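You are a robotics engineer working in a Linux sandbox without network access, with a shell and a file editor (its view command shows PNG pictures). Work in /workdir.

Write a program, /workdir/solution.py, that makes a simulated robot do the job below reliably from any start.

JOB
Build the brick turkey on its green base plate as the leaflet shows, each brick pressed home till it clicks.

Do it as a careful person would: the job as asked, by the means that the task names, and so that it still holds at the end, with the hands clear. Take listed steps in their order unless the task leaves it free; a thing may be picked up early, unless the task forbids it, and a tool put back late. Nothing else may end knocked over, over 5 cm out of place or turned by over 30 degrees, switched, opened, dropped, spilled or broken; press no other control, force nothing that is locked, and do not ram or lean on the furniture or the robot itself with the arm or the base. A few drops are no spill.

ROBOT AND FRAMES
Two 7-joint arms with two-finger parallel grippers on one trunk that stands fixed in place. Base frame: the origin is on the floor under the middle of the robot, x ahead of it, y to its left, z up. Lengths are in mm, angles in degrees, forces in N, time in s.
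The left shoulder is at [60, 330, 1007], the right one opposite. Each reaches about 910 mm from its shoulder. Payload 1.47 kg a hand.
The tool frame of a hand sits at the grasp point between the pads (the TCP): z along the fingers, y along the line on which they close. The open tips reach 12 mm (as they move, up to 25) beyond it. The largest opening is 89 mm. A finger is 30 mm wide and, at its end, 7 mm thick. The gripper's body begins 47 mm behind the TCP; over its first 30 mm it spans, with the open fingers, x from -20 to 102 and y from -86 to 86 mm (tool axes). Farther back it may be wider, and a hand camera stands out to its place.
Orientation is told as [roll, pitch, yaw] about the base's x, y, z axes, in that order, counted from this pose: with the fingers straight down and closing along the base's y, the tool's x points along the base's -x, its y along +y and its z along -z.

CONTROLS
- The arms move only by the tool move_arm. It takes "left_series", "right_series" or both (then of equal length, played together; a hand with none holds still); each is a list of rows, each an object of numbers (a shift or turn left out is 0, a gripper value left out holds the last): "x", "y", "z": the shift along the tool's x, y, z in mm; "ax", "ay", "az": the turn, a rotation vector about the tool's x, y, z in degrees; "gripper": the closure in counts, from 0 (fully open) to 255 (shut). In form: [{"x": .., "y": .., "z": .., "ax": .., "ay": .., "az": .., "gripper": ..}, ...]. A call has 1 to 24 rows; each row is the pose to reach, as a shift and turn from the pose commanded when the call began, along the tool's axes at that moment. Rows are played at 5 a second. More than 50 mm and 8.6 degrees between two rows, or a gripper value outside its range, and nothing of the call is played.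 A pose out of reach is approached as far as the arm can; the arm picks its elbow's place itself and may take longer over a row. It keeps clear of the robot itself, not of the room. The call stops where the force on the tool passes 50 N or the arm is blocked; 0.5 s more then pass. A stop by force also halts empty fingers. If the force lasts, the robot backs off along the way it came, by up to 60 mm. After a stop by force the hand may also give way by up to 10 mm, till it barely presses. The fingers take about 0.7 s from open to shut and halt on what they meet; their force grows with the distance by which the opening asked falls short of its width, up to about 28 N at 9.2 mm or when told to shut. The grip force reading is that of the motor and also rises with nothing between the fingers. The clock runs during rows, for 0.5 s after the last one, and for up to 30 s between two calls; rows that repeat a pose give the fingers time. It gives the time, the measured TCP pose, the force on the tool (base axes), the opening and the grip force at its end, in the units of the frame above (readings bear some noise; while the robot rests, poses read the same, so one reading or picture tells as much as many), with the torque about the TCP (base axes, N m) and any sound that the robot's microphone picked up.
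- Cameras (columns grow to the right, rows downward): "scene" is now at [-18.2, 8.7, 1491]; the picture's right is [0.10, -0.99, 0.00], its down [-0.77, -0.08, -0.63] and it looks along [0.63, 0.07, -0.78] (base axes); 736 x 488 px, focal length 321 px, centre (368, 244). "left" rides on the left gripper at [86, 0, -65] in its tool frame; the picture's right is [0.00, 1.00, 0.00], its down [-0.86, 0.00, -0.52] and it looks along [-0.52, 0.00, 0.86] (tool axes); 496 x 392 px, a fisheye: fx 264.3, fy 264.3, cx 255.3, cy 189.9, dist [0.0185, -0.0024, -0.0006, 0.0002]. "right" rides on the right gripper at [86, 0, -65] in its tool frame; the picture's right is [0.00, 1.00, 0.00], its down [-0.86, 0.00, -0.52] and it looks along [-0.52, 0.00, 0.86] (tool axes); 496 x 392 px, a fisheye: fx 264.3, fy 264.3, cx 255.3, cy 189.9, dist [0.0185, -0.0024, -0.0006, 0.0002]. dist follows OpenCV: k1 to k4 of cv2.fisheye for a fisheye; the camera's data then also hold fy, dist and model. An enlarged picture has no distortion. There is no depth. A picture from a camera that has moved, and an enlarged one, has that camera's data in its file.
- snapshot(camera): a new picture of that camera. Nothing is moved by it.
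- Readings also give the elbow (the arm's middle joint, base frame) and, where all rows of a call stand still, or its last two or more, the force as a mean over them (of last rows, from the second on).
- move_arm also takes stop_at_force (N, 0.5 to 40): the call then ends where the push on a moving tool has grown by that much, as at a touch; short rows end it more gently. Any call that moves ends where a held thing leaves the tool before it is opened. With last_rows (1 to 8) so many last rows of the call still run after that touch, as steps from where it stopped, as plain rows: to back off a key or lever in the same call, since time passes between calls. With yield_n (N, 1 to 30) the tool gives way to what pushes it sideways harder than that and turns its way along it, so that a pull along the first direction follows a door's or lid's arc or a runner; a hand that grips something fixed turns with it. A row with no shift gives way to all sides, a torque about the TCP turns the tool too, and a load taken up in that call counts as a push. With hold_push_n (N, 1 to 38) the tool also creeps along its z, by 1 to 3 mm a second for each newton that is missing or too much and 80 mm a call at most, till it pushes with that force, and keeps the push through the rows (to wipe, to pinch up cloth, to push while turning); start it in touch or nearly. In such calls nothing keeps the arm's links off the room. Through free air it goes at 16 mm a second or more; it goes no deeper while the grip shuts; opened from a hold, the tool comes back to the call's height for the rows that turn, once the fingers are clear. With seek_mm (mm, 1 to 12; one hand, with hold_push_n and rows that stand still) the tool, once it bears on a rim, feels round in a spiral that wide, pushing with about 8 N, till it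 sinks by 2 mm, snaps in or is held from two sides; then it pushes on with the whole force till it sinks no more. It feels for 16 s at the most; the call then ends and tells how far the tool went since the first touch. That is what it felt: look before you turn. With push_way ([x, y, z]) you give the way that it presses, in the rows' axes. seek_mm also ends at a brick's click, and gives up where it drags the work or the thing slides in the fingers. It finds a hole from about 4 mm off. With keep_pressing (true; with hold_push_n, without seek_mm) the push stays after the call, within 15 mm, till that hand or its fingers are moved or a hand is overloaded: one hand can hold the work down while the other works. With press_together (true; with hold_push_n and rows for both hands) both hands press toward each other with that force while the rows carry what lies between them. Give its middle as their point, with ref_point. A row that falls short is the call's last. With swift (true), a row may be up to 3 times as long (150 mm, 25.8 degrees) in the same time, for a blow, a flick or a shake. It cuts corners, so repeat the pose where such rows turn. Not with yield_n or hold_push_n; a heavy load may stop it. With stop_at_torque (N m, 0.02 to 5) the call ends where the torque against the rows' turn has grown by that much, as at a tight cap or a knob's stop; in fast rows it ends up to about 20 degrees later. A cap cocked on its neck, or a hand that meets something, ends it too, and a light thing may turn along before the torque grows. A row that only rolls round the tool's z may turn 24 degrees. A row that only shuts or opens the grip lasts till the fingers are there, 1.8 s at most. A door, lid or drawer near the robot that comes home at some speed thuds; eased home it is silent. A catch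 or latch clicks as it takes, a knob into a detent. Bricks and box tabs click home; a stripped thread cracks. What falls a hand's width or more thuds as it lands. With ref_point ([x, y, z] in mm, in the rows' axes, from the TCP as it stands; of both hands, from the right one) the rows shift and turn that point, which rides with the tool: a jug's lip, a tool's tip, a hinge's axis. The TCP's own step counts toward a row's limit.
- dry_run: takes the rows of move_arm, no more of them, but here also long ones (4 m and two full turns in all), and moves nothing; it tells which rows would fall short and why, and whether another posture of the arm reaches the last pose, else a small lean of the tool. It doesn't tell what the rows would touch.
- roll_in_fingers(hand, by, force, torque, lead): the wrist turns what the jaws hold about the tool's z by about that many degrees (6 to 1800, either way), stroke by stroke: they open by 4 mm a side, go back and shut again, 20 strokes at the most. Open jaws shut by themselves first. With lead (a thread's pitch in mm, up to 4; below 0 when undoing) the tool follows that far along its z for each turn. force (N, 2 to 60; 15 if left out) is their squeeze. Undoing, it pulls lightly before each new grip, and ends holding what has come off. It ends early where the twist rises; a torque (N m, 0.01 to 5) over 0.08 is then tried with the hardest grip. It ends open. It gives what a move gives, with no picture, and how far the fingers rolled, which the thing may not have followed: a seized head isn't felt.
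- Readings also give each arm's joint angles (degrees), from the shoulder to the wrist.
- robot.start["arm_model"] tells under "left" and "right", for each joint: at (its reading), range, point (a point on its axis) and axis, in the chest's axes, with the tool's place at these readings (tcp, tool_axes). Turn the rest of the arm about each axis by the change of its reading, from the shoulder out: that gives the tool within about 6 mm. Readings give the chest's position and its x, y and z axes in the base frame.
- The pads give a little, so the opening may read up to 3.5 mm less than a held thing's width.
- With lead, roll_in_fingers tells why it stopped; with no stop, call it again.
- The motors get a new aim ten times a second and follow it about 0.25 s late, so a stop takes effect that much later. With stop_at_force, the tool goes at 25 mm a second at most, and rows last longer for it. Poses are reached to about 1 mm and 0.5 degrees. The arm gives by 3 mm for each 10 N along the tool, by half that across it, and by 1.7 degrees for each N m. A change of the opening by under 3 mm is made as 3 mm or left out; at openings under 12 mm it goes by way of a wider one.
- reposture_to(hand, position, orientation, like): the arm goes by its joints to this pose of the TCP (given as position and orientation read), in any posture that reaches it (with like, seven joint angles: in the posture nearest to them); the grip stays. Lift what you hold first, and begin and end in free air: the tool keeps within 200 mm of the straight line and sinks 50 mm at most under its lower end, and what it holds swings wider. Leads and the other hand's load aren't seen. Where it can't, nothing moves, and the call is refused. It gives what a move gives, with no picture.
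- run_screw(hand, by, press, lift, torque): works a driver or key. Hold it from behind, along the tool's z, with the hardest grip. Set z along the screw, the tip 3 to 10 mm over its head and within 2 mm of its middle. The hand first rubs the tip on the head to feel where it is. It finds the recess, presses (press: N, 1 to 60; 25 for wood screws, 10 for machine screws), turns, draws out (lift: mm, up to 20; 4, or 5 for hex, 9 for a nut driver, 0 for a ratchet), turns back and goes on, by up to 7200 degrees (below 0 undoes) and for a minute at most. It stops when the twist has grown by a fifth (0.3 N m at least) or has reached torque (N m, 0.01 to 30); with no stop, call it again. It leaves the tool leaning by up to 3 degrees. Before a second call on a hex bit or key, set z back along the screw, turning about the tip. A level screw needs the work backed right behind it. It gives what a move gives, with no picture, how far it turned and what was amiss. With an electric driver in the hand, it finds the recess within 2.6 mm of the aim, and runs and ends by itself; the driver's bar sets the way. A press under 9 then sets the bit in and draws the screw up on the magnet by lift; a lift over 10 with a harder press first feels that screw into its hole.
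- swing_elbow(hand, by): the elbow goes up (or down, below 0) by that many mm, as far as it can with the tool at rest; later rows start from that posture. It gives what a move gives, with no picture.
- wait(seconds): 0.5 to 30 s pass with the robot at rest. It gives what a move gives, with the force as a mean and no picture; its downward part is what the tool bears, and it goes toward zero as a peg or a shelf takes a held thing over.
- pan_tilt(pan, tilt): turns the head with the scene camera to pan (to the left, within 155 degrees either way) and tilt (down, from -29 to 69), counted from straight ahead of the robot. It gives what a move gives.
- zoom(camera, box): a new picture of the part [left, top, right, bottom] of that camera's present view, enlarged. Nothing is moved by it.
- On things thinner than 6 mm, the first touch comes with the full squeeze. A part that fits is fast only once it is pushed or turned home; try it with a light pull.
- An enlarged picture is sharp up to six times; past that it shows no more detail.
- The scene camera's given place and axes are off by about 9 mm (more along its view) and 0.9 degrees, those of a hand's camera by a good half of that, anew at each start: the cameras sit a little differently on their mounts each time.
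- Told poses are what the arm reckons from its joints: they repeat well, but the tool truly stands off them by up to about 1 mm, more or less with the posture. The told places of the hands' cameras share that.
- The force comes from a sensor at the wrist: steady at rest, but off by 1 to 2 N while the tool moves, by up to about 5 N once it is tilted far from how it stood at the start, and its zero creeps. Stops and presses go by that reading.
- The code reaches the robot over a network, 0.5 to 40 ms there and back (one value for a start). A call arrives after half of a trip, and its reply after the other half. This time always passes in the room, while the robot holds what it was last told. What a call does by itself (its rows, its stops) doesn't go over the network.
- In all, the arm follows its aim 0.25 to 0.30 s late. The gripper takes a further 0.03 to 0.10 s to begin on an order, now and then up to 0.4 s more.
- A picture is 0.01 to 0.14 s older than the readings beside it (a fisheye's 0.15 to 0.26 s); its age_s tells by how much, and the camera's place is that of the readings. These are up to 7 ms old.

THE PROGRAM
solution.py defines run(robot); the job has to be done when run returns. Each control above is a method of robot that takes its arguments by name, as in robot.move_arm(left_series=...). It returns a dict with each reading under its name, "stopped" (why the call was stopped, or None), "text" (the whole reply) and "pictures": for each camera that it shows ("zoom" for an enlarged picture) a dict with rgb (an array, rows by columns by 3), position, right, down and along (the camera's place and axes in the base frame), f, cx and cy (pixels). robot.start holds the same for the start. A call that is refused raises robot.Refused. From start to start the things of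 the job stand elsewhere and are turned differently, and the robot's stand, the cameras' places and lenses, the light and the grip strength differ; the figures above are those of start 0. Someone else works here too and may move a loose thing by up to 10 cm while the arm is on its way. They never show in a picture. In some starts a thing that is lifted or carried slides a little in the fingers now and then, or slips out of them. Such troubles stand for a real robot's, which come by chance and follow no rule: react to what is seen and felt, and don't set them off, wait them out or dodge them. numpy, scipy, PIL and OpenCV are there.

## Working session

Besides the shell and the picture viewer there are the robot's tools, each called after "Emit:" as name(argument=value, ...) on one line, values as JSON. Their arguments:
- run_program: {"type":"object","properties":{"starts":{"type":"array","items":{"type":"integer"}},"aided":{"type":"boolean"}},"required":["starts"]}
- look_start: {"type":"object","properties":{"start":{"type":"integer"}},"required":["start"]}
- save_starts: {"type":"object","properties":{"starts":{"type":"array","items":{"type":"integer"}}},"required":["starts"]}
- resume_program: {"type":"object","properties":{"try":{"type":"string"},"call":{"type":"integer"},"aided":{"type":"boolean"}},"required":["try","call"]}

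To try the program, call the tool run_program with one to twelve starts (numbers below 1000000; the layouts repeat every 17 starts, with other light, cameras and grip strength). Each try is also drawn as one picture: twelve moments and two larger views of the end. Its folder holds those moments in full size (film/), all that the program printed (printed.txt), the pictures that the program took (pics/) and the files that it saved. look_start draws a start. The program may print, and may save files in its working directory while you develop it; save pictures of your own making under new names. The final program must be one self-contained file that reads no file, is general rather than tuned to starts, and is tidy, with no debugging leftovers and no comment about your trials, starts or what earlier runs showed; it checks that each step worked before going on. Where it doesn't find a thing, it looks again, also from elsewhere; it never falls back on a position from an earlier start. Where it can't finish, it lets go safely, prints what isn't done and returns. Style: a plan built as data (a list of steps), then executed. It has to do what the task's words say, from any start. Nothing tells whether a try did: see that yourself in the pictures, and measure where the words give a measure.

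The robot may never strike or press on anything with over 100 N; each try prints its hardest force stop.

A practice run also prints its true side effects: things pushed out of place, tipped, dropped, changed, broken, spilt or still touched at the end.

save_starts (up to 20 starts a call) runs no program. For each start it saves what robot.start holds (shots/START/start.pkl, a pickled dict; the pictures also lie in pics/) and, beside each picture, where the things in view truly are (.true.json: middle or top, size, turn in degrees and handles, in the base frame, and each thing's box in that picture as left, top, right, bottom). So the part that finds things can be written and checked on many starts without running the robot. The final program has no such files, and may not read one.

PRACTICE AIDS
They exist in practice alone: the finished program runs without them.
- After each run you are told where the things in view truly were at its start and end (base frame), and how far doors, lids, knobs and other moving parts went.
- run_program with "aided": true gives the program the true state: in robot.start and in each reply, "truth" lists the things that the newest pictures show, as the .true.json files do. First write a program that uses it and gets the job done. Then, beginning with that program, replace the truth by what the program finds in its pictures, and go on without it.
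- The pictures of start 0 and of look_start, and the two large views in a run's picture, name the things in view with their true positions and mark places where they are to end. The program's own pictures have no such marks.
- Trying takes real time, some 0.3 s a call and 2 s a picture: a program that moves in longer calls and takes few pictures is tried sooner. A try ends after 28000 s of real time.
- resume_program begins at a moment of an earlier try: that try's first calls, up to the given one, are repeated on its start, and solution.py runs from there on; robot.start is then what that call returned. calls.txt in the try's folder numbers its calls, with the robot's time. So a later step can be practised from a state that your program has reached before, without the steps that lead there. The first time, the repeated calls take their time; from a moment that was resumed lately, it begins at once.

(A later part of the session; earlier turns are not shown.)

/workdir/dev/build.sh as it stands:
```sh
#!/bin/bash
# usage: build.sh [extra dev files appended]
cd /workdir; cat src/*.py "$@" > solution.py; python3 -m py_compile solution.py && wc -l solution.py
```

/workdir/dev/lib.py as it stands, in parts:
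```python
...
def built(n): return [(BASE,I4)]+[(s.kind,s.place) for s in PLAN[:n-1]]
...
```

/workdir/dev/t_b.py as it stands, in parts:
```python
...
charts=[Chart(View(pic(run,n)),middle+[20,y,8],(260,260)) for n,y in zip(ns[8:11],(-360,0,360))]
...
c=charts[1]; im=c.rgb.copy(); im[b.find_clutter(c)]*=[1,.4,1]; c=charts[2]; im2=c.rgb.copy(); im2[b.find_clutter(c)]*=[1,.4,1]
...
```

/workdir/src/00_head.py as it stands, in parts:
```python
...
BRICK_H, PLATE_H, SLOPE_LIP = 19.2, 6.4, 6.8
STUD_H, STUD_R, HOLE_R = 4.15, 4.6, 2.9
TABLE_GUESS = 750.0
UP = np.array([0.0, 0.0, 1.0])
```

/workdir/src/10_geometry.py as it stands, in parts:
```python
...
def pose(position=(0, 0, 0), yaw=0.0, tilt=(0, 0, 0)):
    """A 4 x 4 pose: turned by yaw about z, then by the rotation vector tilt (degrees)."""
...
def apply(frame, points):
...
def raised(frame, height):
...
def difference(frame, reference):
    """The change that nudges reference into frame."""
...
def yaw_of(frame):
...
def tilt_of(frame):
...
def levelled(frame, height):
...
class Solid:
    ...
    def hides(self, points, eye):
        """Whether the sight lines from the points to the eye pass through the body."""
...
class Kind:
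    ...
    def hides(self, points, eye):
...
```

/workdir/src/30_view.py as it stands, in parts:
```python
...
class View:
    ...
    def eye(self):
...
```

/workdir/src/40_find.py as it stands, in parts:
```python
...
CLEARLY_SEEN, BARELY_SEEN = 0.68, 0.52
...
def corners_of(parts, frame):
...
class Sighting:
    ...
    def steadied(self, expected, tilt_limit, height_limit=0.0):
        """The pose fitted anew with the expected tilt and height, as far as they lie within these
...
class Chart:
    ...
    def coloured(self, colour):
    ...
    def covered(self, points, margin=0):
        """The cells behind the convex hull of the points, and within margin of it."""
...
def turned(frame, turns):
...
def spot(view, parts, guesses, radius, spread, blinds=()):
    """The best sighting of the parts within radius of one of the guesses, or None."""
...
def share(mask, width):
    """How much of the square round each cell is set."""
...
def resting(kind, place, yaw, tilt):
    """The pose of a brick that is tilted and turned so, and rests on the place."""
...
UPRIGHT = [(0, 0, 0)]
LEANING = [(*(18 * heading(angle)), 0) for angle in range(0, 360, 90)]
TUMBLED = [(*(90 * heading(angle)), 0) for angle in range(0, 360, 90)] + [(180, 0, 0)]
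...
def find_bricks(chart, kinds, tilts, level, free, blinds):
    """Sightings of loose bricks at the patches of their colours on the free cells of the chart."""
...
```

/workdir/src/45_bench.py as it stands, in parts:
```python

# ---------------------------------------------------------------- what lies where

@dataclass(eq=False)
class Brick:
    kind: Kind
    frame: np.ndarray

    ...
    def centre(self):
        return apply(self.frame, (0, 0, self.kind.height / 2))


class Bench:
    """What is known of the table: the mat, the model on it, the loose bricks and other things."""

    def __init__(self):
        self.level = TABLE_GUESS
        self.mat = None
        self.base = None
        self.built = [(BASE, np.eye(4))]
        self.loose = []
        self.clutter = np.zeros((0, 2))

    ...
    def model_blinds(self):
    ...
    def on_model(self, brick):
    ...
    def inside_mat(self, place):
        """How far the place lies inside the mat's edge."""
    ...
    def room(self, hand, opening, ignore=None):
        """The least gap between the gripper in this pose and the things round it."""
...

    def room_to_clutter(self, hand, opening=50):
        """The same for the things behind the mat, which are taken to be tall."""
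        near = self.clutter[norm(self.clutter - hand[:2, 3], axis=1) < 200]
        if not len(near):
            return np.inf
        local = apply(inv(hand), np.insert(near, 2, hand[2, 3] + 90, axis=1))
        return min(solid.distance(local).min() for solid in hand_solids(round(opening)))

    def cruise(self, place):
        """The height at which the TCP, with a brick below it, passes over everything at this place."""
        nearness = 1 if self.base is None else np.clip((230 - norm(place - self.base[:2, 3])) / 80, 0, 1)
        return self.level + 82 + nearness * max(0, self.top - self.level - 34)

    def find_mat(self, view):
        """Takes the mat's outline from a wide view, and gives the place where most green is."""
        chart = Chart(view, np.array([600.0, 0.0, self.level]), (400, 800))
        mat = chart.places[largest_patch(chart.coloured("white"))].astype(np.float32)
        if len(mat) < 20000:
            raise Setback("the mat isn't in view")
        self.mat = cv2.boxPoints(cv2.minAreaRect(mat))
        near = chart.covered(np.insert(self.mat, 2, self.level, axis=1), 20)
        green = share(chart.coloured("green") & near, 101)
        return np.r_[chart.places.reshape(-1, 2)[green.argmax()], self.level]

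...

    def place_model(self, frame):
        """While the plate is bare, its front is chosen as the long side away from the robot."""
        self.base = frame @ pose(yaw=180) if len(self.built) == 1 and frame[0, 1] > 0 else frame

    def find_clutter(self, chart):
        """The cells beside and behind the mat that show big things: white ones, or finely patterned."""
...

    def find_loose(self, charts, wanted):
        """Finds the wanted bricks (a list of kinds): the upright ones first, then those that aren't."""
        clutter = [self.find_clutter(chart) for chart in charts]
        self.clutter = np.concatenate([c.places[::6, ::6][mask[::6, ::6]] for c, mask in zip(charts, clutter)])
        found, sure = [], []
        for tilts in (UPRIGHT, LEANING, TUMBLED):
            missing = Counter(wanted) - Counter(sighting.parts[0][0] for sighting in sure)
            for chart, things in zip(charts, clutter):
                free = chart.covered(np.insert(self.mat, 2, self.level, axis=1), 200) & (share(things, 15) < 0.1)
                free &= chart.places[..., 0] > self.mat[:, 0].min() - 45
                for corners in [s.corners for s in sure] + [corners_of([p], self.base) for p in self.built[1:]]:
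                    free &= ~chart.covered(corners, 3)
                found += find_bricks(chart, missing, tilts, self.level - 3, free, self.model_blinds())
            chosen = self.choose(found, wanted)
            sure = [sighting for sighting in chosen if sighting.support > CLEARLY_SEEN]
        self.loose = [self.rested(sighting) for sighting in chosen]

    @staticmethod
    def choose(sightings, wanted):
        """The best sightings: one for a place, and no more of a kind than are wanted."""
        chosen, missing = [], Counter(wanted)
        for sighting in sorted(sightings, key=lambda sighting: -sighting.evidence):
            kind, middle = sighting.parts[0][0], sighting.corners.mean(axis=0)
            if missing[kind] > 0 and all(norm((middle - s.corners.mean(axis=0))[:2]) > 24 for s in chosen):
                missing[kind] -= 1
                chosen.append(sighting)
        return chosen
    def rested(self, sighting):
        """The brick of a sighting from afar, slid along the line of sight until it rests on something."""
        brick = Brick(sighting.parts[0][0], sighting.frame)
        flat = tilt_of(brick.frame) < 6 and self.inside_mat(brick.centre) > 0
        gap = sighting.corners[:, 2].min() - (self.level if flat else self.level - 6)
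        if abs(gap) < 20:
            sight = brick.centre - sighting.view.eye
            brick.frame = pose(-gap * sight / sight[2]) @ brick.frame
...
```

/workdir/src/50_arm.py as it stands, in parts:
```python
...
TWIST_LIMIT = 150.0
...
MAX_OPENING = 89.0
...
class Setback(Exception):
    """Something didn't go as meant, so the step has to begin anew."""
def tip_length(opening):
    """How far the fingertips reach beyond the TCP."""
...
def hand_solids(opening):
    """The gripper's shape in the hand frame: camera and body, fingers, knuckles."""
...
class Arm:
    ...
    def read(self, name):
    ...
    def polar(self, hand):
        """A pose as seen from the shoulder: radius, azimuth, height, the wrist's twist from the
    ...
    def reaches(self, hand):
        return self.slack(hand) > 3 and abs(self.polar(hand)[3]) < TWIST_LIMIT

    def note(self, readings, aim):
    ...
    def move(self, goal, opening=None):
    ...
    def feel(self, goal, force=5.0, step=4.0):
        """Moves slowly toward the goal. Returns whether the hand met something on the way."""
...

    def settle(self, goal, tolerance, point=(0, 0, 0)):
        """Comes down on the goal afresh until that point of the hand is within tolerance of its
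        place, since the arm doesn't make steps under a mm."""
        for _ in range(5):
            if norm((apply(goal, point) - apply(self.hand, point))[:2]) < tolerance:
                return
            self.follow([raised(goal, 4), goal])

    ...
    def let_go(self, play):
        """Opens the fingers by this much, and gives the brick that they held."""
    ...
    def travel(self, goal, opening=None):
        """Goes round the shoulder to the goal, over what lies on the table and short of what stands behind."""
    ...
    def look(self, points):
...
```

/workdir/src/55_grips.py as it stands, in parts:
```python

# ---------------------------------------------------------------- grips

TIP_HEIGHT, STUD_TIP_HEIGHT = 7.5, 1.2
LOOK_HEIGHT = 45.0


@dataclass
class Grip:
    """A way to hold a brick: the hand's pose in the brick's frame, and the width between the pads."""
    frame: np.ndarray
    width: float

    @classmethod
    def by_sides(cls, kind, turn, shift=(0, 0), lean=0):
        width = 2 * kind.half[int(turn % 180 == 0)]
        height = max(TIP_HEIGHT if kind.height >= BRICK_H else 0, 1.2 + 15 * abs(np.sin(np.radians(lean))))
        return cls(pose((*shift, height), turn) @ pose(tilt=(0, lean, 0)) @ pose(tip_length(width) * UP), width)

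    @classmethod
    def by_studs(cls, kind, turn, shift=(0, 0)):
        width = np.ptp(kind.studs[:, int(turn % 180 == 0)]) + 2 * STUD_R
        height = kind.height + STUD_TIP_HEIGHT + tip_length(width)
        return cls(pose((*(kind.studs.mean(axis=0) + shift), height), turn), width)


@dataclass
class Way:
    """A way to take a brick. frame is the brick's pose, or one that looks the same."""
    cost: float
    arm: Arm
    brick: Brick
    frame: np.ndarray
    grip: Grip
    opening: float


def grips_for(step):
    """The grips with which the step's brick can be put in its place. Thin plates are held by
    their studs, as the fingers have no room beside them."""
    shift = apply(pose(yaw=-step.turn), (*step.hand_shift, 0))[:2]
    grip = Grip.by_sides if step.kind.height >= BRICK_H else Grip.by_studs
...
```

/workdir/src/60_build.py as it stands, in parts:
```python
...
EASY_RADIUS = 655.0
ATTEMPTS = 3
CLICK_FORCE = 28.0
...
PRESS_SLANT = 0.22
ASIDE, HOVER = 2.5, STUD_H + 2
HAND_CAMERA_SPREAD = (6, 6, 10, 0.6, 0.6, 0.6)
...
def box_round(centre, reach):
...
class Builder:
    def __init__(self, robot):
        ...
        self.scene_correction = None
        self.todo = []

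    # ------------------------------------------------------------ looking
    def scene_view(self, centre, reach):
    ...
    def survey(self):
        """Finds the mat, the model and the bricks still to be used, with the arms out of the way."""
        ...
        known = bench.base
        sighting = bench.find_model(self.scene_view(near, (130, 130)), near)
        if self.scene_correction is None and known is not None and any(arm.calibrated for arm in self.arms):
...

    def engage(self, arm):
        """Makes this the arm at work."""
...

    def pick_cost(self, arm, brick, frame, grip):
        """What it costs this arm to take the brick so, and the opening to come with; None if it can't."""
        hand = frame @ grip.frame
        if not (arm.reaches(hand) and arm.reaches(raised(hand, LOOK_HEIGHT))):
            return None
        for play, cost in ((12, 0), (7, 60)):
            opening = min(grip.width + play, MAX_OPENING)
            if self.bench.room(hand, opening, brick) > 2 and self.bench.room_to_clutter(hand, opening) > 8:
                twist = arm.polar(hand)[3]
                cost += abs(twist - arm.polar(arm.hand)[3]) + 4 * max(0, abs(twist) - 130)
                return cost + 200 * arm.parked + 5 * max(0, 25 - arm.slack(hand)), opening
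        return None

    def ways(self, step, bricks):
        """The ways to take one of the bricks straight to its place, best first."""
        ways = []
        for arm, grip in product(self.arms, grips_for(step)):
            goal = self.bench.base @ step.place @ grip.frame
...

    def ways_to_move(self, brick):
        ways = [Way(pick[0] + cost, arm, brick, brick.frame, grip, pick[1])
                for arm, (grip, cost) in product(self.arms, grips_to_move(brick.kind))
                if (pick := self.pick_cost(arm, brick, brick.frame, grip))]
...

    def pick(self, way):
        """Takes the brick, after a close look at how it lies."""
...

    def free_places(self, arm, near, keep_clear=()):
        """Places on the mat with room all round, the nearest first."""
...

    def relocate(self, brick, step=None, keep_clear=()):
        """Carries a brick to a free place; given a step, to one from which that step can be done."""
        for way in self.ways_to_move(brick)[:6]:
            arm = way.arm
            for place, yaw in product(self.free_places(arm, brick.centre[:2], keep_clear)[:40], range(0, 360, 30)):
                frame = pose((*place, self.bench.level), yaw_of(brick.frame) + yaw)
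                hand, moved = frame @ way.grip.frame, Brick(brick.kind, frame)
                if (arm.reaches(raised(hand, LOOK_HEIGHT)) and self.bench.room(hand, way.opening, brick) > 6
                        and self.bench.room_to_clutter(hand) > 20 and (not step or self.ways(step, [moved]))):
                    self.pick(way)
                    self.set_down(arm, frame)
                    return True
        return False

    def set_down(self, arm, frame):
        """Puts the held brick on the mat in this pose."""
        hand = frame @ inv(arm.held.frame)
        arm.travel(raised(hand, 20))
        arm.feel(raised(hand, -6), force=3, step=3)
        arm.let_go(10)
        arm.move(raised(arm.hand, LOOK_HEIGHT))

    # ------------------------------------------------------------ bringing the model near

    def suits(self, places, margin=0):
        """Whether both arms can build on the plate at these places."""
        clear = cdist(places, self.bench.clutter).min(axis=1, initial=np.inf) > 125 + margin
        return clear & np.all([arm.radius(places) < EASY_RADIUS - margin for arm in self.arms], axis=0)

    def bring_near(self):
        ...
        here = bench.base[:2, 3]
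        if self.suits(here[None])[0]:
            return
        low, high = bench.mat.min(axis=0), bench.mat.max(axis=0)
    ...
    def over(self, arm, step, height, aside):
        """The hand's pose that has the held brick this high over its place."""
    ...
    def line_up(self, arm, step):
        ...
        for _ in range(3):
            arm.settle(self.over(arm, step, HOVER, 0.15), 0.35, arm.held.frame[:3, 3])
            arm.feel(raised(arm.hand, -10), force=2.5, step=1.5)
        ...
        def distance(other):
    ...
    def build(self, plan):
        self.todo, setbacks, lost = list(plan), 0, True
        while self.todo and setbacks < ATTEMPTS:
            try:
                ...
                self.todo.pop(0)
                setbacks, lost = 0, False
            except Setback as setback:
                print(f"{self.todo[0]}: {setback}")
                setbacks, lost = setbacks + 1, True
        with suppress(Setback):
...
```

```bash
cd /workdir; cp -r src dev/src_019; python3 - <<'E'
import re
def sub(f,a,b,n=1):
    s=open(f).read(); assert s.count(a)>=1,(f,a); open(f,'w').write(s.replace(a,b,n))
sub('src/00_head.py',"TABLE_GUESS = 750.0\n","TABLE_GUESS, MAT_THICKNESS = 750.0, 8.0\n")
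f='src/45_bench.py'
sub(f,'''        return apply(self.frame, (0, 0, self.kind.height / 2))
''','''        return apply(self.frame, (0, 0, self.kind.height / 2))

    @property
    def corners(self):
        return apply(self.frame, self.kind.hull)
''')
sub(f,"self.clutter = np.zeros((0, 2))","self.clutter = np.zeros((0, 3))")
s=open(f).read()
a=s.index("    def room_to_clutter"); b=s.index("    def cruise")
s=s[:a]+'''    def room_to_clutter(self, hand, opening=50):
        """The same for the things behind the mat."""
        local = apply(inv(hand), self.clutter[norm(self.clutter[:, :2] - hand[:2, 3], axis=1) < 200])
        return min(solid.distance(local).min(initial=np.inf) for solid in hand_solids(round(opening)))

    def room_below(self, hand, opening):
        """The same for the mat and the table."""
        corners = apply(hand, np.concatenate([solid.corners for solid in hand_solids(round(opening))]))
        low = corners[corners[:, 2] < self.level + 10]
        return min((c[2] - self.level + MAT_THICKNESS * (self.inside_mat(c) < -3) for c in low), default=np.inf)

'''+s[b:]
a=s.index("        green = share(chart.coloured"); b=s.index("    def place_model")
s=s[:a]+'''        green = chart.coloured("green") & near
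        peak = chart.places.reshape(-1, 2)[share(green, 151).argmax()]
        green &= norm(chart.places - peak, axis=2) < 130
        if green.sum() < 200:
            raise Setback("the base plate isn't in view")
        return np.r_[(chart.places[green].min(axis=0) + chart.places[green].max(axis=0)) / 2, self.level]

    def find_model(self, view, near):
        guesses = turned(pose(near), range(0, 180 if len(self.built) == 1 else 360, 6))
        if self.base is not None and norm(self.base[:3, 3] - near) < 60:
            guesses.insert(0, self.base)
        sighting = spot(view, self.built, guesses, 50, (10, 10, 15, 1, 1, 10))
        if sighting is None:
            raise Setback("the base plate isn't in view")
        self.place_model(sighting.frame)
        return sighting

'''+s[b:]
a=s.index("    def find_loose"); b=s.index("    @staticmethod\n    def choose")
s=s[:a]+'''    def walls(self, chart, things):
        """Points on the outside of those things: the white leaflet leans back, the rest stands upright."""
        rim = things & (share(things, 3) < 1) & (chart.places.sum(axis=2).round() % 4 == 0)
        leaning = share(chart.coloured("white") & things, 61)[rim] > 0.05
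        feet = np.insert(chart.places[rim], 2, self.level, axis=1)
        return np.concatenate([feet + height * (UP + np.outer(leaning, (LEAFLET_LEAN, 0, 0)))
                               for height in range(0, 200, 25)])

    def hidden(self, brick, eye):
        """Whether the brick lies on the model, or partly behind it as seen from this eye."""
        return self.on_model(brick) or any(
            kind.body.hides(apply(inv(frame), brick.corners), apply(inv(frame), eye)).any()
            for kind, frame in self.model_blinds()[1:])

    def find_loose(self, charts, wanted):
        """Finds the wanted bricks (a list of kinds): the upright ones first, then those that aren't.
        Bricks that the model hides are taken to lie where they were."""
        clutter = [self.find_clutter(chart) for chart in charts]
        self.clutter = np.concatenate([self.walls(chart, things) for chart, things in zip(charts, clutter)])
        kept = [brick for brick in self.loose if self.hidden(brick, charts[0].view.eye)]
        wanted = Counter(wanted) - Counter(brick.kind for brick in kept)
        found, sure = [], []
        for tilts in (UPRIGHT, LEANING, TUMBLED):
            missing = wanted - Counter(sighting.parts[0][0] for sighting in sure)
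            for chart, things in zip(charts, clutter):
                free = chart.covered(np.insert(self.mat, 2, self.level, axis=1), 200) & (share(things, 15) < 0.1)
                free &= chart.places[..., 0] > self.mat[:, 0].min() - 45
                for corners in [s.corners for s in sure + kept] + [corners_of([p], self.base) for p in self.built[1:]]:
                    free &= ~chart.covered(corners, 3)
                found += find_bricks(chart, missing, tilts, self.level - 3, free, self.model_blinds())
            chosen = self.choose(found, wanted)
            sure = [sighting for sighting in chosen if sighting.support > CLEARLY_SEEN]
        self.loose = kept + [self.rested(sighting) for sighting in chosen]

'''+s[b:]
s=s.replace("(self.level if flat else self.level - 6)","(self.level if flat else self.level - MAT_THICKNESS + 1)")
s=s.replace('''# ---------------------------------------------------------------- what lies where

''','''# ---------------------------------------------------------------- what lies where

LEAFLET_LEAN = 0.45


''')
open(f,'w').write(s)

f='src/50_arm.py'
sub(f,'''        return self.slack(hand) > 3 and abs(self.polar(hand)[3]) < TWIST_LIMIT
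''','''        """A hand that leans far has to point away from the shoulder, and not be close to it."""
        slack, twist = self.slack(hand), abs(self.polar(hand)[3])
        return slack > 3 and twist < TWIST_LIMIT and (tilt_of(hand) < 35 or twist < 45 and slack < 330)
''')
sub(f,'''    def settle(self, goal, tolerance, point=(0, 0, 0)):
        """Comes down on the goal afresh until that point of the hand is within tolerance of its
        place, since the arm doesn't make steps under a mm."""
        for _ in range(5):
            if norm((apply(goal, point) - apply(self.hand, point))[:2]) < tolerance:
                return
''','''    def settle(self, goal, tolerances, point=(0, 0, 0)):
        """Comes down on the goal afresh until that point of the hand is within the tolerances
        (sideways, in height) of its place, since the arm doesn't make steps under a mm."""
        for _ in range(5):
            miss = apply(goal, point) - apply(self.hand, point)
            if norm(miss[:2]) < tolerances[0] and abs(miss[2]) < tolerances[1]:
                return
''')

open('src/55_grips.py','w').write('''

# ---------------------------------------------------------------- grips

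TIP_HEIGHT, PLATE_TIP_HEIGHT = 7.5, 1.7
LOOK_HEIGHT = 45.0
LEAN_RANGE = (-20, 55)


@dataclass
class Grip:
    """A way to hold a brick: the hand's pose in the brick's frame, and the width between the pads."""
    frame: np.ndarray
    width: float

    @property
    def tilt(self):
        """The brick's tilt when it is set down: none, unless the hand would have to lean too far."""
        axis, fingers = self.frame[:3, 1], self.frame[:3, 2]
        lean = np.degrees(np.arctan2(np.cross(UP, fingers) @ axis, fingers[2]))
        return axis * (np.clip(lean, *LEAN_RANGE) - lean)


@dataclass
class Way:
    """A way to take a brick. frame is the brick's pose, or one that looks the same."""
    cost: float
    arm: Arm
    brick: Brick
    frame: np.ndarray
    grip: Grip
    opening: float


def grips_for(step):
    """The grips with which the step's brick can be put in its place."""
    kind, grips = step.kind, []
    shift = apply(pose(yaw=-step.turn), (*step.hand_shift, 0))[:2]
    height = TIP_HEIGHT if kind.height >= BRICK_H else PLATE_TIP_HEIGHT
    for turn in np.subtract(step.hand_turns, step.turn):
        width = 2 * kind.half[int(turn % 180 == 0)]
        grips.append(Grip(pose((*shift, height + tip_length(width)), turn), width))
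    return grips


def grips_to_move(brick):
    """Grips that will do to carry a brick elsewhere, however it lies, each with a cost."""
    kind, axes = brick.kind, brick.frame[:3, :2].T
    if kind.form == "round" and abs(brick.frame[2, 2]) < 0.7:
        axes = [np.cross(brick.frame[:3, 2], UP)] * 2
    bottom, top = brick.corners[:, 2].min(), apply(brick.frame, kind.body.corners)[:, 2].max()
    for index, sign, lean, shift, rise in product((0, 1), (1, -1), (0, -11, 11, -20, 20), (0, -7, 7), (0, 6, 11)):
        across, width = sign * axes[index] / norm(axes[index]), 2 * kind.half[index]
        if abs(across[2]) > 0.45:
            continue
        ahead = np.cross(across, UP) / norm(np.cross(across, UP))
        tips = pose(brick.centre + shift * ahead)
        tips[:3, :3] = np.c_[ahead, across, np.cross(ahead, across)] @ pose(tilt=(0, lean, 0))[:3, :3]
        tips[2, 3] = max(bottom + 1 + rise + abs(tips[2, :2]) @ (15, width / 2 + 7), top - 30)
        by_lip = kind.form == "slope" and index == 0 and tilt_of(brick.frame) < 35
        overlap = (bottom + SLOPE_LIP if by_lip else top) - tips[2, 3]
        if overlap > 2:
            grip = Grip(inv(brick.frame) @ tips @ pose(tip_length(width) * UP), width)
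            yield grip, 5 * (abs(shift) + abs(lean)) + 30 * max(0, 9 - overlap) + 20 * max(0, norm(grip.tilt) - 30)


def symmetries(brick):
    return [brick.frame @ pose(yaw=turn) for turn in range(0, 360, brick.kind.period)]
''')

f='src/60_build.py'
sub(f,"ATTEMPTS = 3","ATTEMPTS = 5")
sub(f,"        self.todo = []\n","        self.todo, self.setbacks = [], 0\n        self.random = np.random.default_rng(0)\n")
sub(f,"self.scene_view(near, (130, 130))","self.scene_view(near, (150, 150))")
s=open(f).read()
a=s.index("    def pick_cost"); b=s.index("    def ways(self")
s=s[:a]+'''    def pick_cost(self, arm, brick, frame, grip):
        """What it costs this arm to take the brick so, and the opening to come with; None if it can't.
        After setbacks the cost is partly chance, so that other ways get tried."""
        bench, hand = self.bench, frame @ grip.frame
        if tilt_of(hand) > 35 or not (arm.reaches(hand) and arm.reaches(raised(hand, LOOK_HEIGHT))):
            return None
        for play, cost in ((12, 0), (7, 60)):
            opening = min(grip.width + play, MAX_OPENING)
            if (bench.room_below(hand, opening) > -1 and bench.room(hand, opening, brick) > 2
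                    and bench.room_to_clutter(hand, opening) > 8):
                twist = arm.polar(hand)[3]
                cost += abs(twist - arm.polar(arm.hand)[3]) + 4 * max(0, abs(twist) - 130)
                cost += 200 * arm.parked + 5 * max(0, 25 - arm.slack(hand))
                return cost + self.random.uniform(0, 300 * max(0, self.setbacks - 1)), opening
        return None

'''+s[b:]
s=s.replace("grips_to_move(brick.kind))","grips_to_move(brick))")
a=s.index("    def pick(self"); b=s.index("    def free_places")
s=s[:a]+'''    def look_closely(self, way):
        """Goes over the brick, and gives its pose as the hand's camera sees it."""
        arm, brick, frame = way.arm, way.brick, way.frame
        for _ in range(3):
            arm.travel(raised(frame @ way.grip.frame, LOOK_HEIGHT), way.opening)
            view = arm.look(box_round(brick.centre, (brick.kind.radius + 22,) * 2 + (12,)))
            guesses = turned(frame, (0, -8, 8)) + [levelled(frame, frame[2, 3])] * (tilt_of(frame) < 35)
            blinds = arm.blinds() + self.bench.model_blinds()
            sighting = spot(view, [(brick.kind, np.eye(4))], guesses, 20, (8, 8, 4, 6, 6, 10), blinds)
            if sighting is None:
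                self.bench.loose.remove(brick)
                raise Setback(f"the {brick.kind.name} isn't where it was")
            change = difference(sighting.frame, frame)
            frame = brick.frame = sighting.frame
            if norm(change[:3]) < 12 and norm(change[3:]) < 10:
                break
        return sighting.steadied(levelled(frame, self.bench.level), 3, 2)

    def pick(self, way):
        """Takes the brick. Where the fingertips have to be low, they first feel for what it lies on."""
        arm, brick, grip = way.arm, way.brick, way.grip
        self.engage(arm)
        frame = self.look_closely(way)
        hand = frame @ grip.frame
        gap = (min(apply(hand, solid.corners)[:, 2].min() for solid in hand_solids(round(way.opening)))
               - apply(frame, brick.kind.hull)[:, 2].min())
        low = gap < 4
        arm.move(hand @ pose((0, 0, 25)))
        if arm.feel(hand @ pose((0, 0, -(gap + 3) * low)), force=3 if low else 5, step=3 if low else 5):
            rise = arm.hand[2, 3] + max(gap, 1) * low - hand[2, 3]
            if rise > 3:
                raise Setback(f"the fingers met something beside the {brick.kind.name}")
            hand, frame = raised(hand, rise), raised(frame, rise * low)
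        arm.settle(hand, (0.8, 0.6 if low else 2))
        if arm.grip(0) > grip.width + 3.5:
            arm.grip(way.opening)
            arm.move(raised(arm.hand, 1.5))
            arm.grip(0)
        if abs(arm.read("width") - grip.width) > 3.5:
            arm.grip(max(way.opening, arm.read("width") + 6))
            raise Setback(f"the fingers didn't close on the {brick.kind.name}")
        self.bench.loose.remove(brick)
        arm.held = Brick(brick.kind, inv(arm.hand) @ frame)

'''+s[b:]
a=s.index("    def relocate"); b=s.index("    # ------------------------------------------------------------ bringing the model near")
s=s[:a]+'''    def relocate(self, brick, step=None, keep_clear=()):
        """Carries a brick to a free place; given a step, to one from which that step can be done.
        One that lies on its side or its top is set down on an edge, so that it tips over."""
        bench = self.bench
        for way in self.ways_to_move(brick)[:8]:
            arm, tipping = way.arm, norm(way.grip.tilt) > 5
            for place, turn in product(self.free_places(arm, brick.centre[:2], keep_clear)[::3], TURNS):
                frame = resting(brick.kind, np.r_[place, bench.level], yaw_of(brick.frame) + turn, way.grip.tilt)
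                hand = frame @ way.grip.frame
                if (arm.reaches(raised(hand, LOOK_HEIGHT)) and bench.room(hand, way.opening, brick) > 6
                        and bench.room_to_clutter(hand) > 20
                        and (tipping or not step or self.ways(step, [Brick(brick.kind, frame)]))):
                    self.pick(way)
                    self.set_down(arm, frame)
                    if tipping:
                        self.survey()
                    return True
        return False

    def set_down(self, arm, frame):
        """Puts the held brick on the mat in this pose."""
        hand = frame @ inv(arm.held.frame)
        arm.travel(raised(hand, 20))
        arm.feel(raised(hand, -6), force=3, step=3)
        arm.let_go(10)
        arm.move(raised(arm.hand, LOOK_HEIGHT))

'''+s[b:]
s=s.replace("ASIDE, HOVER =","TURNS = sorted(range(-150, 181, 30), key=abs)\nASIDE, HOVER =")
s=s.replace("cdist(places, self.bench.clutter).min(axis=1, initial=np.inf)","cdist(places, self.bench.clutter[:, :2]).min(axis=1, initial=np.inf)")
s=s.replace("        if self.suits(here[None])[0]:\n","        if self.suits(here[None], 0 if len(bench.built) == 1 else -40)[0]:\n")
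s=s.replace("HOVER, 0.15), 0.35, arm","HOVER, 0.15), (0.35, 2), arm")
s=s.replace('''        self.todo, setbacks, lost = list(plan), 0, True
        while self.todo and setbacks < ATTEMPTS:''','''        self.todo, lost = list(plan), True
        while self.todo and self.setbacks < ATTEMPTS:''')
s=s.replace("                setbacks, lost = 0, False","                self.setbacks, lost = 0, False").replace("setbacks, lost = setbacks + 1, True","self.setbacks, lost = self.setbacks + 1, True")
open(f,'w').write(s)
E
grep -n "reaches(hand)" src/*.py | head; cd dev; python3 t_b.py 2>&1 | tail -6 | cut -c1-200
```

```text
src/60_build.py:134:        if tilt_of(hand) > 35 or not (arm.reaches(hand) and arm.reaches(raised(hand, LOOK_HEIGHT))):
[('yellow 2x3 plate', array([506., 439., 745.])), ('brown 2x2 brick', array([474.,  91., 759.])), ('red 2x2 brick', array([518., 344., 758.])), ('yellow sloped brick', array([337.,   6., 758.])), ('bl
left [ 606.  -34.  843. -141.    0.    0.   -0.] True [583. -18. 780. 117.   0.   0.   0.] True 80.16630806954868 17.845300468912768
left [606. -34. 843.  39.   0.   0.  -0.] True [583. -18. 780. -63.   0.   0.  -0.] True 30.294372103230074 17.845300468912768
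right [594.  32. 843. 152.   0.   0.  -0.] False [735.  41. 780.  59.   0.   0.   0.] False 80.16630806954868 17.845300468912768
right [594.  32. 843. -28.   0.   0.  -0.] True [ 735.   41.  780. -121.    0.    0.   -0.] False 30.294372103230074 17.845300468912768
133
```

```bash
cd /workdir; sed -i 's/keep_clear)\[::3\], TURNS/keep_clear)[:150:3], TURNS/' src/60_build.py
dev/build.sh dev/x_log.py
```

```text
1514 solution.py
```

Emit:
run_program(starts=[3,4,8,10,11,15], aided=true)

```text
start 3: the program ran to its end; ended at 87 s after 51 calls; force stops 0; side effects: none; picture: runs/020_start3/film.png
truly, at the start (base frame, mm): green base plate middle [599.0, -30.0, 753.0], turned -133.0 degrees; orange two-by-four building plate middle [439.0, 244.0, 753.0], turned -105.0 degrees; brown two-by-four brick middle [415.0, -65.0, 760.0], turned 108.0 degrees; brown two-by-four brick middle [564.0, -363.0, 760.0], turned 23.0 degrees; red two-by-three brick middle [599.0, -207.0, 760.0], turned 165.0 degrees; red two-by-three brick middle [610.0, 178.0, 760.0], turned -58.0 degrees; brown two-by-four brick middle [560.0, -145.0, 760.0], turned -172.0 degrees; orange two-by-four brick middle [632.0, -287.0, 760.0], turned -166.0 degrees; orange two-by-four brick middle [410.0, 330.0, 760.0], turned -164.0 degrees; yellow two-by-four brick middle [542.0, 329.0, 760.0], turned -58.0 degrees; yellow two-by-two sloped brick middle [414.0, 38.0, 760.0], turned -5.0 degrees; yellow two-by-two sloped brick middle [655.0, 252.0, 760.0], turned 40.0 degrees; red two-by-two brick middle [616.0, 357.0, 760.0], turned -103.0 degrees; yellow two-by-three building plate middle [465.0, 420.0, 745.0], turned 84.0 degrees; brown two-by-two brick middle [614.0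, 114.0, 760.0], turned 119.0 degrees; black round brick middle [523.0, 99.0, 760.0], turned 143.0 degrees
truly, at the end (base frame, mm): green base plate middle [599.0, -30.0, 753.0], turned -134.0 degrees; orange two-by-four building plate middle [439.0, 244.0, 753.0], turned -105.0 degrees; brown two-by-four brick middle [415.0, -65.0, 760.0], turned 108.0 degrees; brown two-by-four brick middle [564.0, -363.0, 760.0], turned 23.0 degrees; red two-by-three brick middle [599.0, -207.0, 760.0], turned 165.0 degrees; red two-by-three brick middle [610.0, 178.0, 760.0], turned -58.0 degrees; brown two-by-four brick middle [560.0, -145.0, 760.0], turned -172.0 degrees; orange two-by-four brick middle [632.0, -287.0, 760.0], turned -166.0 degrees; orange two-by-four brick middle [410.0, 330.0, 760.0], turned -164.0 degrees; yellow two-by-four brick middle [542.0, 329.0, 760.0], turned -57.0 degrees; yellow two-by-two sloped brick middle [414.0, 38.0, 760.0], turned -5.0 degrees; yellow two-by-two sloped brick middle [655.0, 252.0, 760.0], turned 40.0 degrees; red two-by-two brick middle [616.0, 357.0, 760.0], turned -103.0 degrees; yellow two-by-three building plate middle [465.0, 420.0, 745.0], turned 84.0 degrees; brown two-by-two brick middle [614.0, 114.0, 760.0], turned 119.0 degrees; black round brick middle [523.0, 99.0, 760.0], turned 143.0 degrees
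self,*a,**k)
           ~^^^^^^^^^^^^^
  File "solution.py", line 1402, in do
    self.pick(ways[0])
    ~~~~~~~~~^^^^^^^^^
  File "solution.py", line 1476, in g
    try: r=f(self,*a,**k)
           ~^^^^^^^^^^^^^
  File "solution.py", line 1184, in pick
    frame = self.look_closely(way)
  File "solution.py", line 1168, in look_closely
    guesses = turned(frame, (0, -8, 8)) + [levelled(frame, frame[2, 3])] * (tilt_of(frame) < 35)
                                          ~~~~~~~~~~~~~~~~~~~~~~~~~~~~~~~^~~~~~~~~~~~~~~~~~~~~~~
TypeError: can't multiply sequence by non-int of type 'numpy.bool'

start 4: the program ran to its end; ended at 67 s after 39 calls; force stops 0; side effects: none; picture: runs/020_start4/film.png
truly, at the start (base frame, mm): green base plate middle [629.0, -100.0, 753.0], turned 149.0 degrees; orange two-by-four building plate middle [759.0, 131.0, 753.0], turned -7.0 degrees; brown two-by-four brick middle [536.0, -239.0, 760.0], turned 23.0 degrees; brown two-by-four brick middle [588.0, -409.0, 760.0], turned -138.0 degrees; red two-by-three brick middle [515.0, -350.0, 760.0], turned 58.0 degrees; red two-by-three brick middle [726.0, 200.0, 760.0], turned 67.0 degrees; brown two-by-four brick middle [699.0, -224.0, 760.0], turned 167.0 degrees; orange two-by-four brick middle [724.0, -317.0, 760.0], turned 143.0 degrees; orange two-by-four brick middle [624.0, 162.0, 760.0], turned 88.0 degrees; yellow two-by-four brick middle [566.0, 380.0, 752.0], turned 175.0 degrees; yellow two-by-two sloped brick middle [535.0, 39.0, 760.0], turned 119.0 degrees; yellow two-by-two sloped brick middle [525.0, 118.0, 760.0], turned -141.0 degrees; red two-by-two brick middle [671.0, 284.0, 760.0], turned 69.0 degrees; yellow two-by-three building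 plate middle [526.0, 295.0, 753.0], turned 148.0 degrees; brown two-by-two brick middle [691.0, 56.0, 760.0], turned 90.0 degrees; black round brick middle [596.0, 45.0, 760.0], turned 63.0 degrees
truly, at the end (base frame, mm): green base plate middle [629.0, -100.0, 753.0], turned 150.0 degrees; orange two-by-four building plate middle [759.0, 131.0, 753.0], turned -7.0 degrees; brown two-by-four brick middle [536.0, -239.0, 760.0], turned 23.0 degrees; brown two-by-four brick middle [588.0, -409.0, 760.0], turned -138.0 degrees; red two-by-three brick middle [515.0, -350.0, 760.0], turned 58.0 degrees; red two-by-three brick middle [726.0, 200.0, 760.0], turned 67.0 degrees; brown two-by-four brick middle [699.0, -224.0, 760.0], turned 167.0 degrees; orange two-by-four brick middle [724.0, -317.0, 760.0], turned 143.0 degrees; orange two-by-four brick middle [624.0, 162.0, 760.0], turned 88.0 degrees; yellow two-by-four brick middle [566.0, 380.0, 752.0], turned 175.0 degrees; yellow two-by-two sloped brick middle [535.0, 39.0, 760.0], turned 119.0 degrees; yellow two-by-two sloped brick middle [525.0, 118.0, 760.0], turned -141.0 degrees; red two-by-two brick middle [671.0, 284.0, 760.0], turned 69.0 degrees; yellow two-by-three building plate middle [526.0, 295.0, 753.0], turned 148.0 degrees; brown two-by-two brick middle [691.0, 56.0, 760.0], turned 90.0 degrees; black round brick middle [596.0, 45.0, 760.0], turned 63.0 degrees
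f(self,*a,**k)
           ~^^^^^^^^^^^^^
  File "solution.py", line 1230, in relocate
    self.pick(way)
    ~~~~~~~~~^^^^^
  File "solution.py", line 1476, in g
    try: r=f(self,*a,**k)
           ~^^^^^^^^^^^^^
  File "solution.py", line 1184, in pick
    frame = self.look_closely(way)
  File "solution.py", line 1168, in look_closely
    guesses = turned(frame, (0, -8, 8)) + [levelled(frame, frame[2, 3])] * (tilt_of(frame) < 35)
                                          ~~~~~~~~~~~~~~~~~~~~~~~~~~~~~~~^~~~~~~~~~~~~~~~~~~~~~~
TypeError: can't multiply sequence by non-int of type 'numpy.bool'

start 8: the program ran to its end; ended at 88 s after 52 calls; force stops 0; side effects: none; picture: runs/020_start8/film.png
truly, at the start (base frame, mm): green base plate middle [667.0, 95.0, 753.0], turned -95.0 degrees; orange two-by-four building plate middle [469.0, 407.0, 753.0], turned 154.0 degrees; brown two-by-four brick middle [496.0, 133.0, 760.0], turned -71.0 degrees; brown two-by-four brick middle [626.0, -251.0, 760.0], turned 85.0 degrees; red two-by-three brick middle [690.0, -178.0, 760.0], turned -50.0 degrees; red two-by-three brick middle [722.0, 285.0, 760.0], turned 62.0 degrees; brown two-by-four brick middle [611.0, -69.0, 760.0], turned -97.0 degrees; orange two-by-four brick middle [539.0, -139.0, 760.0], turned -64.0 degrees; orange two-by-four brick middle [561.0, 363.0, 760.0], turned 56.0 degrees; yellow two-by-four brick middle [705.0, 421.0, 760.0], turned 172.0 degrees; yellow two-by-two sloped brick middle [441.0, 218.0, 757.0], turned 144.0 degrees; yellow two-by-two sloped brick middle [659.0, 316.0, 760.0], turned -75.0 degrees; red two-by-two brick middle [700.0, 473.0, 760.0], turned -11.0 degrees; yellow two-by-three building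 plate middle [570.0, 490.0, 750.0], turned 93.0 degrees; brown two-by-two brick middle [641.0, 206.0, 760.0], turned 90.0 degrees; black round brick middle [540.0, -59.0, 760.0], turned -123.0 degrees
truly, at the end (base frame, mm): green base plate middle [668.0, 95.0, 753.0], turned -95.0 degrees; orange two-by-four building plate middle [469.0, 407.0, 753.0], turned 154.0 degrees; brown two-by-four brick middle [496.0, 133.0, 760.0], turned -71.0 degrees; brown two-by-four brick middle [626.0, -251.0, 760.0], turned 85.0 degrees; red two-by-three brick middle [690.0, -178.0, 760.0], turned -50.0 degrees; red two-by-three brick middle [722.0, 285.0, 760.0], turned 62.0 degrees; brown two-by-four brick middle [611.0, -69.0, 760.0], turned -97.0 degrees; orange two-by-four brick middle [539.0, -139.0, 760.0], turned -64.0 degrees; orange two-by-four brick middle [561.0, 363.0, 760.0], turned 56.0 degrees; yellow two-by-four brick middle [705.0, 421.0, 760.0], turned 172.0 degrees; yellow two-by-two sloped brick middle [441.0, 218.0, 757.0], turned 144.0 degrees; yellow two-by-two sloped brick middle [659.0, 316.0, 760.0], turned -75.0 degrees; red two-by-two brick middle [700.0, 473.0, 760.0], turned -11.0 degrees; yellow two-by-three building plate middle [570.0, 490.0, 750.0], turned 93.0 degrees; brown two-by-two brick middle [641.0, 206.0, 760.0], turned 90.0 degrees; black round brick middle [540.0, -59.0, 760.0], turned -123.0 degrees
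f(self,*a,**k)
           ~^^^^^^^^^^^^^
  File "solution.py", line 1230, in relocate
    self.pick(way)
    ~~~~~~~~~^^^^^
  File "solution.py", line 1476, in g
    try: r=f(self,*a,**k)
           ~^^^^^^^^^^^^^
  File "solution.py", line 1184, in pick
    frame = self.look_closely(way)
  File "solution.py", line 1168, in look_closely
    guesses = turned(frame, (0, -8, 8)) + [levelled(frame, frame[2, 3])] * (tilt_of(frame) < 35)
                                          ~~~~~~~~~~~~~~~~~~~~~~~~~~~~~~~^~~~~~~~~~~~~~~~~~~~~~~
TypeError: can't multiply sequence by non-int of type 'numpy.bool'

start 10: the program ran to its end; ended at 81 s after 50 calls; force stops 0; side effects: none; picture: runs/020_start10/film.png
truly, at the start (base frame, mm): green base plate middle [555.0, -25.0, 753.0], turned 90.0 degrees; orange two-by-four building plate middle [459.0, 227.0, 753.0], turned 89.0 degrees; brown two-by-four brick middle [427.0, -194.0, 760.0], turned 117.0 degrees; brown two-by-four brick middle [503.0, -499.0, 752.0], turned 151.0 degrees; red two-by-three brick middle [481.0, -275.0, 760.0], turned -61.0 degrees; red two-by-three brick middle [620.0, 267.0, 760.0], turned 120.0 degrees; brown two-by-four brick middle [556.0, -137.0, 760.0], turned 121.0 degrees; orange two-by-four brick middle [617.0, -273.0, 760.0], turned 139.0 degrees; orange two-by-four brick middle [550.0, 193.0, 760.0], turned 161.0 degrees; yellow two-by-four brick middle [683.0, 311.0, 760.0], turned -100.0 degrees; yellow two-by-two sloped brick middle [396.0, 203.0, 757.0], turned -111.0 degrees; yellow two-by-two sloped brick middle [625.0, 197.0, 760.0], turned 176.0 degrees; red two-by-two brick middle [622.0, 341.0, 760.0], turned -167.0 degrees; yellow two-by-three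 building plate middle [643.0, 431.0, 745.0], turned 23.0 degrees; brown two-by-two brick middle [610.0, 93.0, 760.0], turned -88.0 degrees; black round brick middle [499.0, 83.0, 760.0], turned 115.0 degrees
truly, at the end (base frame, mm): green base plate middle [556.0, -26.0, 753.0], turned 90.0 degrees; orange two-by-four building plate middle [459.0, 227.0, 753.0], turned 89.0 degrees; brown two-by-four brick middle [427.0, -194.0, 760.0], turned 117.0 degrees; brown two-by-four brick middle [503.0, -499.0, 752.0], turned 151.0 degrees; red two-by-three brick middle [481.0, -275.0, 760.0], turned -60.0 degrees; red two-by-three brick middle [620.0, 267.0, 760.0], turned 120.0 degrees; brown two-by-four brick middle [495.0, -210.0, 760.0], turned 114.0 degrees; orange two-by-four brick middle [617.0, -273.0, 760.0], turned 139.0 degrees; orange two-by-four brick middle [550.0, 193.0, 760.0], turned 161.0 degrees; yellow two-by-four brick middle [683.0, 311.0, 760.0], turned -100.0 degrees; yellow two-by-two sloped brick middle [396.0, 203.0, 757.0], turned -111.0 degrees; yellow two-by-two sloped brick middle [625.0, 197.0, 760.0], turned 176.0 degrees; red two-by-two brick middle [622.0, 341.0, 760.0], turned -167.0 degrees; yellow two-by-three building plate middle [643.0, 431.0, 745.0], turned 23.0 degrees; brown two-by-two brick middle [610.0, 93.0, 760.0], turned -88.0 degrees; black round brick middle [499.0, 83.0, 760.0], turned 116.0 degrees
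self,*a,**k)
           ~^^^^^^^^^^^^^
  File "solution.py", line 1402, in do
    self.pick(ways[0])
    ~~~~~~~~~^^^^^^^^^
  File "solution.py", line 1476, in g
    try: r=f(self,*a,**k)
           ~^^^^^^^^^^^^^
  File "solution.py", line 1184, in pick
    frame = self.look_closely(way)
  File "solution.py", line 1168, in look_closely
    guesses = turned(frame, (0, -8, 8)) + [levelled(frame, frame[2, 3])] * (tilt_of(frame) < 35)
                                          ~~~~~~~~~~~~~~~~~~~~~~~~~~~~~~~^~~~~~~~~~~~~~~~~~~~~~~
TypeError: can't multiply sequence by non-int of type 'numpy.bool'

start 11: the program ran to its end; ended at 67 s after 39 calls; force stops 0; side effects: none; picture: runs/020_start11/film.png
truly, at the start (base frame, mm): green base plate middle [624.0, 136.0, 753.0], turned 133.0 degrees; orange two-by-four building plate middle [696.0, 391.0, 753.0], turned -78.0 degrees; brown two-by-four brick middle [490.0, 219.0, 760.0], turned 72.0 degrees; brown two-by-four brick middle [622.0, -260.0, 760.0], turned 18.0 degrees; red two-by-three brick middle [666.0, -167.0, 760.0], turned 25.0 degrees; red two-by-three brick middle [705.0, 315.0, 760.0], turned -41.0 degrees; brown two-by-four brick middle [580.0, -4.0, 760.0], turned -30.0 degrees; orange two-by-four brick middle [472.0, -160.0, 760.0], turned -75.0 degrees; orange two-by-four brick middle [545.0, 365.0, 760.0], turned 84.0 degrees; yellow two-by-four brick middle [530.0, 539.0, 758.0], turned -111.0 degrees; yellow two-by-two sloped brick middle [447.0, 43.0, 757.0], turned 74.0 degrees; yellow two-by-two sloped brick middle [641.0, 324.0, 760.0], turned 92.0 degrees; red two-by-two brick middle [700.0, 475.0, 760.0], turned 107.0 degrees; yellow two-by-three building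 plate middle [665.0, 603.0, 745.0], turned -53.0 degrees; brown two-by-two brick middle [641.0, 256.0, 760.0], turned 90.0 degrees; black round brick middle [586.0, 282.0, 760.0], turned -158.0 degrees
truly, at the end (base frame, mm): green base plate middle [624.0, 136.0, 753.0], turned 133.0 degrees; orange two-by-four building plate middle [696.0, 391.0, 753.0], turned -78.0 degrees; brown two-by-four brick middle [490.0, 219.0, 760.0], turned 72.0 degrees; brown two-by-four brick middle [622.0, -260.0, 760.0], turned 18.0 degrees; red two-by-three brick middle [666.0, -167.0, 760.0], turned 25.0 degrees; red two-by-three brick middle [705.0, 315.0, 760.0], turned -42.0 degrees; brown two-by-four brick middle [580.0, -4.0, 760.0], turned -30.0 degrees; orange two-by-four brick middle [472.0, -160.0, 760.0], turned -75.0 degrees; orange two-by-four brick middle [545.0, 365.0, 760.0], turned 84.0 degrees; yellow two-by-four brick middle [530.0, 539.0, 758.0], turned -111.0 degrees; yellow two-by-two sloped brick middle [447.0, 43.0, 757.0], turned 74.0 degrees; yellow two-by-two sloped brick middle [641.0, 324.0, 760.0], turned 92.0 degrees; red two-by-two brick middle [700.0, 475.0, 760.0], turned 107.0 degrees; yellow two-by-three building plate middle [665.0, 603.0, 745.0], turned -53.0 degrees; brown two-by-two brick middle [641.0, 256.0, 760.0], turned 90.0 degrees; black round brick middle [586.0, 282.0, 760.0], turned -158.0 degrees
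f(self,*a,**k)
           ~^^^^^^^^^^^^^
  File "solution.py", line 1230, in relocate
    self.pick(way)
    ~~~~~~~~~^^^^^
  File "solution.py", line 1476, in g
    try: r=f(self,*a,**k)
           ~^^^^^^^^^^^^^
  File "solution.py", line 1184, in pick
    frame = self.look_closely(way)
  File "solution.py", line 1168, in look_closely
    guesses = turned(frame, (0, -8, 8)) + [levelled(frame, frame[2, 3])] * (tilt_of(frame) < 35)
                                          ~~~~~~~~~~~~~~~~~~~~~~~~~~~~~~~^~~~~~~~~~~~~~~~~~~~~~~
TypeError: can't multiply sequence by non-int of type 'numpy.bool'

start 15: the program ran to its end; ended at 52 s after 35 calls; force stops 0; side effects: none; picture: runs/020_start15/film.png
truly, at the start (base frame, mm): green base plate middle [729.0, 89.0, 753.0], turned -20.0 degrees; orange two-by-four building plate middle [607.0, 299.0, 753.0], turned -15.0 degrees; brown two-by-four brick middle [589.0, 8.0, 760.0], turned 151.0 degrees; brown two-by-four brick middle [660.0, -266.0, 760.0], turned -175.0 degrees; red two-by-three brick middle [665.0, -198.0, 760.0], turned 89.0 degrees; red two-by-three brick middle [688.0, 298.0, 760.0], turned 77.0 degrees; brown two-by-four brick middle [701.0, -45.0, 760.0], turned -106.0 degrees; orange two-by-four brick middle [579.0, -180.0, 760.0], turned -84.0 degrees; orange two-by-four brick middle [809.0, 336.0, 760.0], turned 41.0 degrees; yellow two-by-four brick middle [644.0, 411.0, 760.0], turned 159.0 degrees; yellow two-by-two sloped brick middle [562.0, 73.0, 760.0], turned -158.0 degrees; yellow two-by-two sloped brick middle [568.0, 468.0, 760.0], turned -109.0 degrees; red two-by-two brick middle [765.0, 490.0, 756.0], turned -174.0 degrees; yellow two-by-three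 building plate middle [795.0, 430.0, 753.0], turned 146.0 degrees; brown two-by-two brick middle [741.0, 206.0, 760.0], turned 90.0 degrees; black round brick middle [673.0, 226.0, 760.0], turned -92.0 degrees
truly, at the end (base frame, mm): green base plate middle [729.0, 89.0, 753.0], turned -20.0 degrees; orange two-by-four building plate middle [607.0, 299.0, 753.0], turned -15.0 degrees; brown two-by-four brick middle [589.0, 8.0, 760.0], turned 151.0 degrees; brown two-by-four brick middle [660.0, -266.0, 760.0], turned -175.0 degrees; red two-by-three brick middle [665.0, -198.0, 760.0], turned 89.0 degrees; red two-by-three brick middle [688.0, 298.0, 760.0], turned 77.0 degrees; brown two-by-four brick middle [701.0, -45.0, 760.0], turned -106.0 degrees; orange two-by-four brick middle [579.0, -180.0, 760.0], turned -84.0 degrees; orange two-by-four brick middle [809.0, 336.0, 760.0], turned 41.0 degrees; yellow two-by-four brick middle [644.0, 411.0, 760.0], turned 159.0 degrees; yellow two-by-two sloped brick middle [562.0, 73.0, 760.0], turned -158.0 degrees; yellow two-by-two sloped brick middle [568.0, 468.0, 760.0], turned -109.0 degrees; red two-by-two brick middle [765.0, 490.0, 756.0], turned -174.0 degrees; yellow two-by-three building plate middle [795.0, 430.0, 753.0], turned 146.0 degrees; brown two-by-two brick middle [741.0, 206.0, 760.0], turned 90.0 degrees; black round brick middle [673.0, 226.0, 760.0], turned -92.0 degrees
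ry: _run(Proxy(robot))
         ~~~~^^^^^^^^^^^^^^
  File "solution.py", line 1449, in run
    Builder(robot).build(PLAN)
    ~~~~~~~~~~~~~~~~~~~~^^^^^^
  File "solution.py", line 1434, in build
    self.do(self.todo[0])
    ~~~~~~~^^^^^^^^^^^^^^
  File "solution.py", line 1476, in g
    try: r=f(self,*a,**k)
           ~^^^^^^^^^^^^^
  File "solution.py", line 1395, in do
    self.bring_near()
    ~~~~~~~~~~~~~~~^^
  File "solution.py", line 1268, in bring_near
    site = min(sites, key=lambda site: norm(site - here) + 100 * len(in_the_way(site)))
ValueError: min() iterable argument is empty
```

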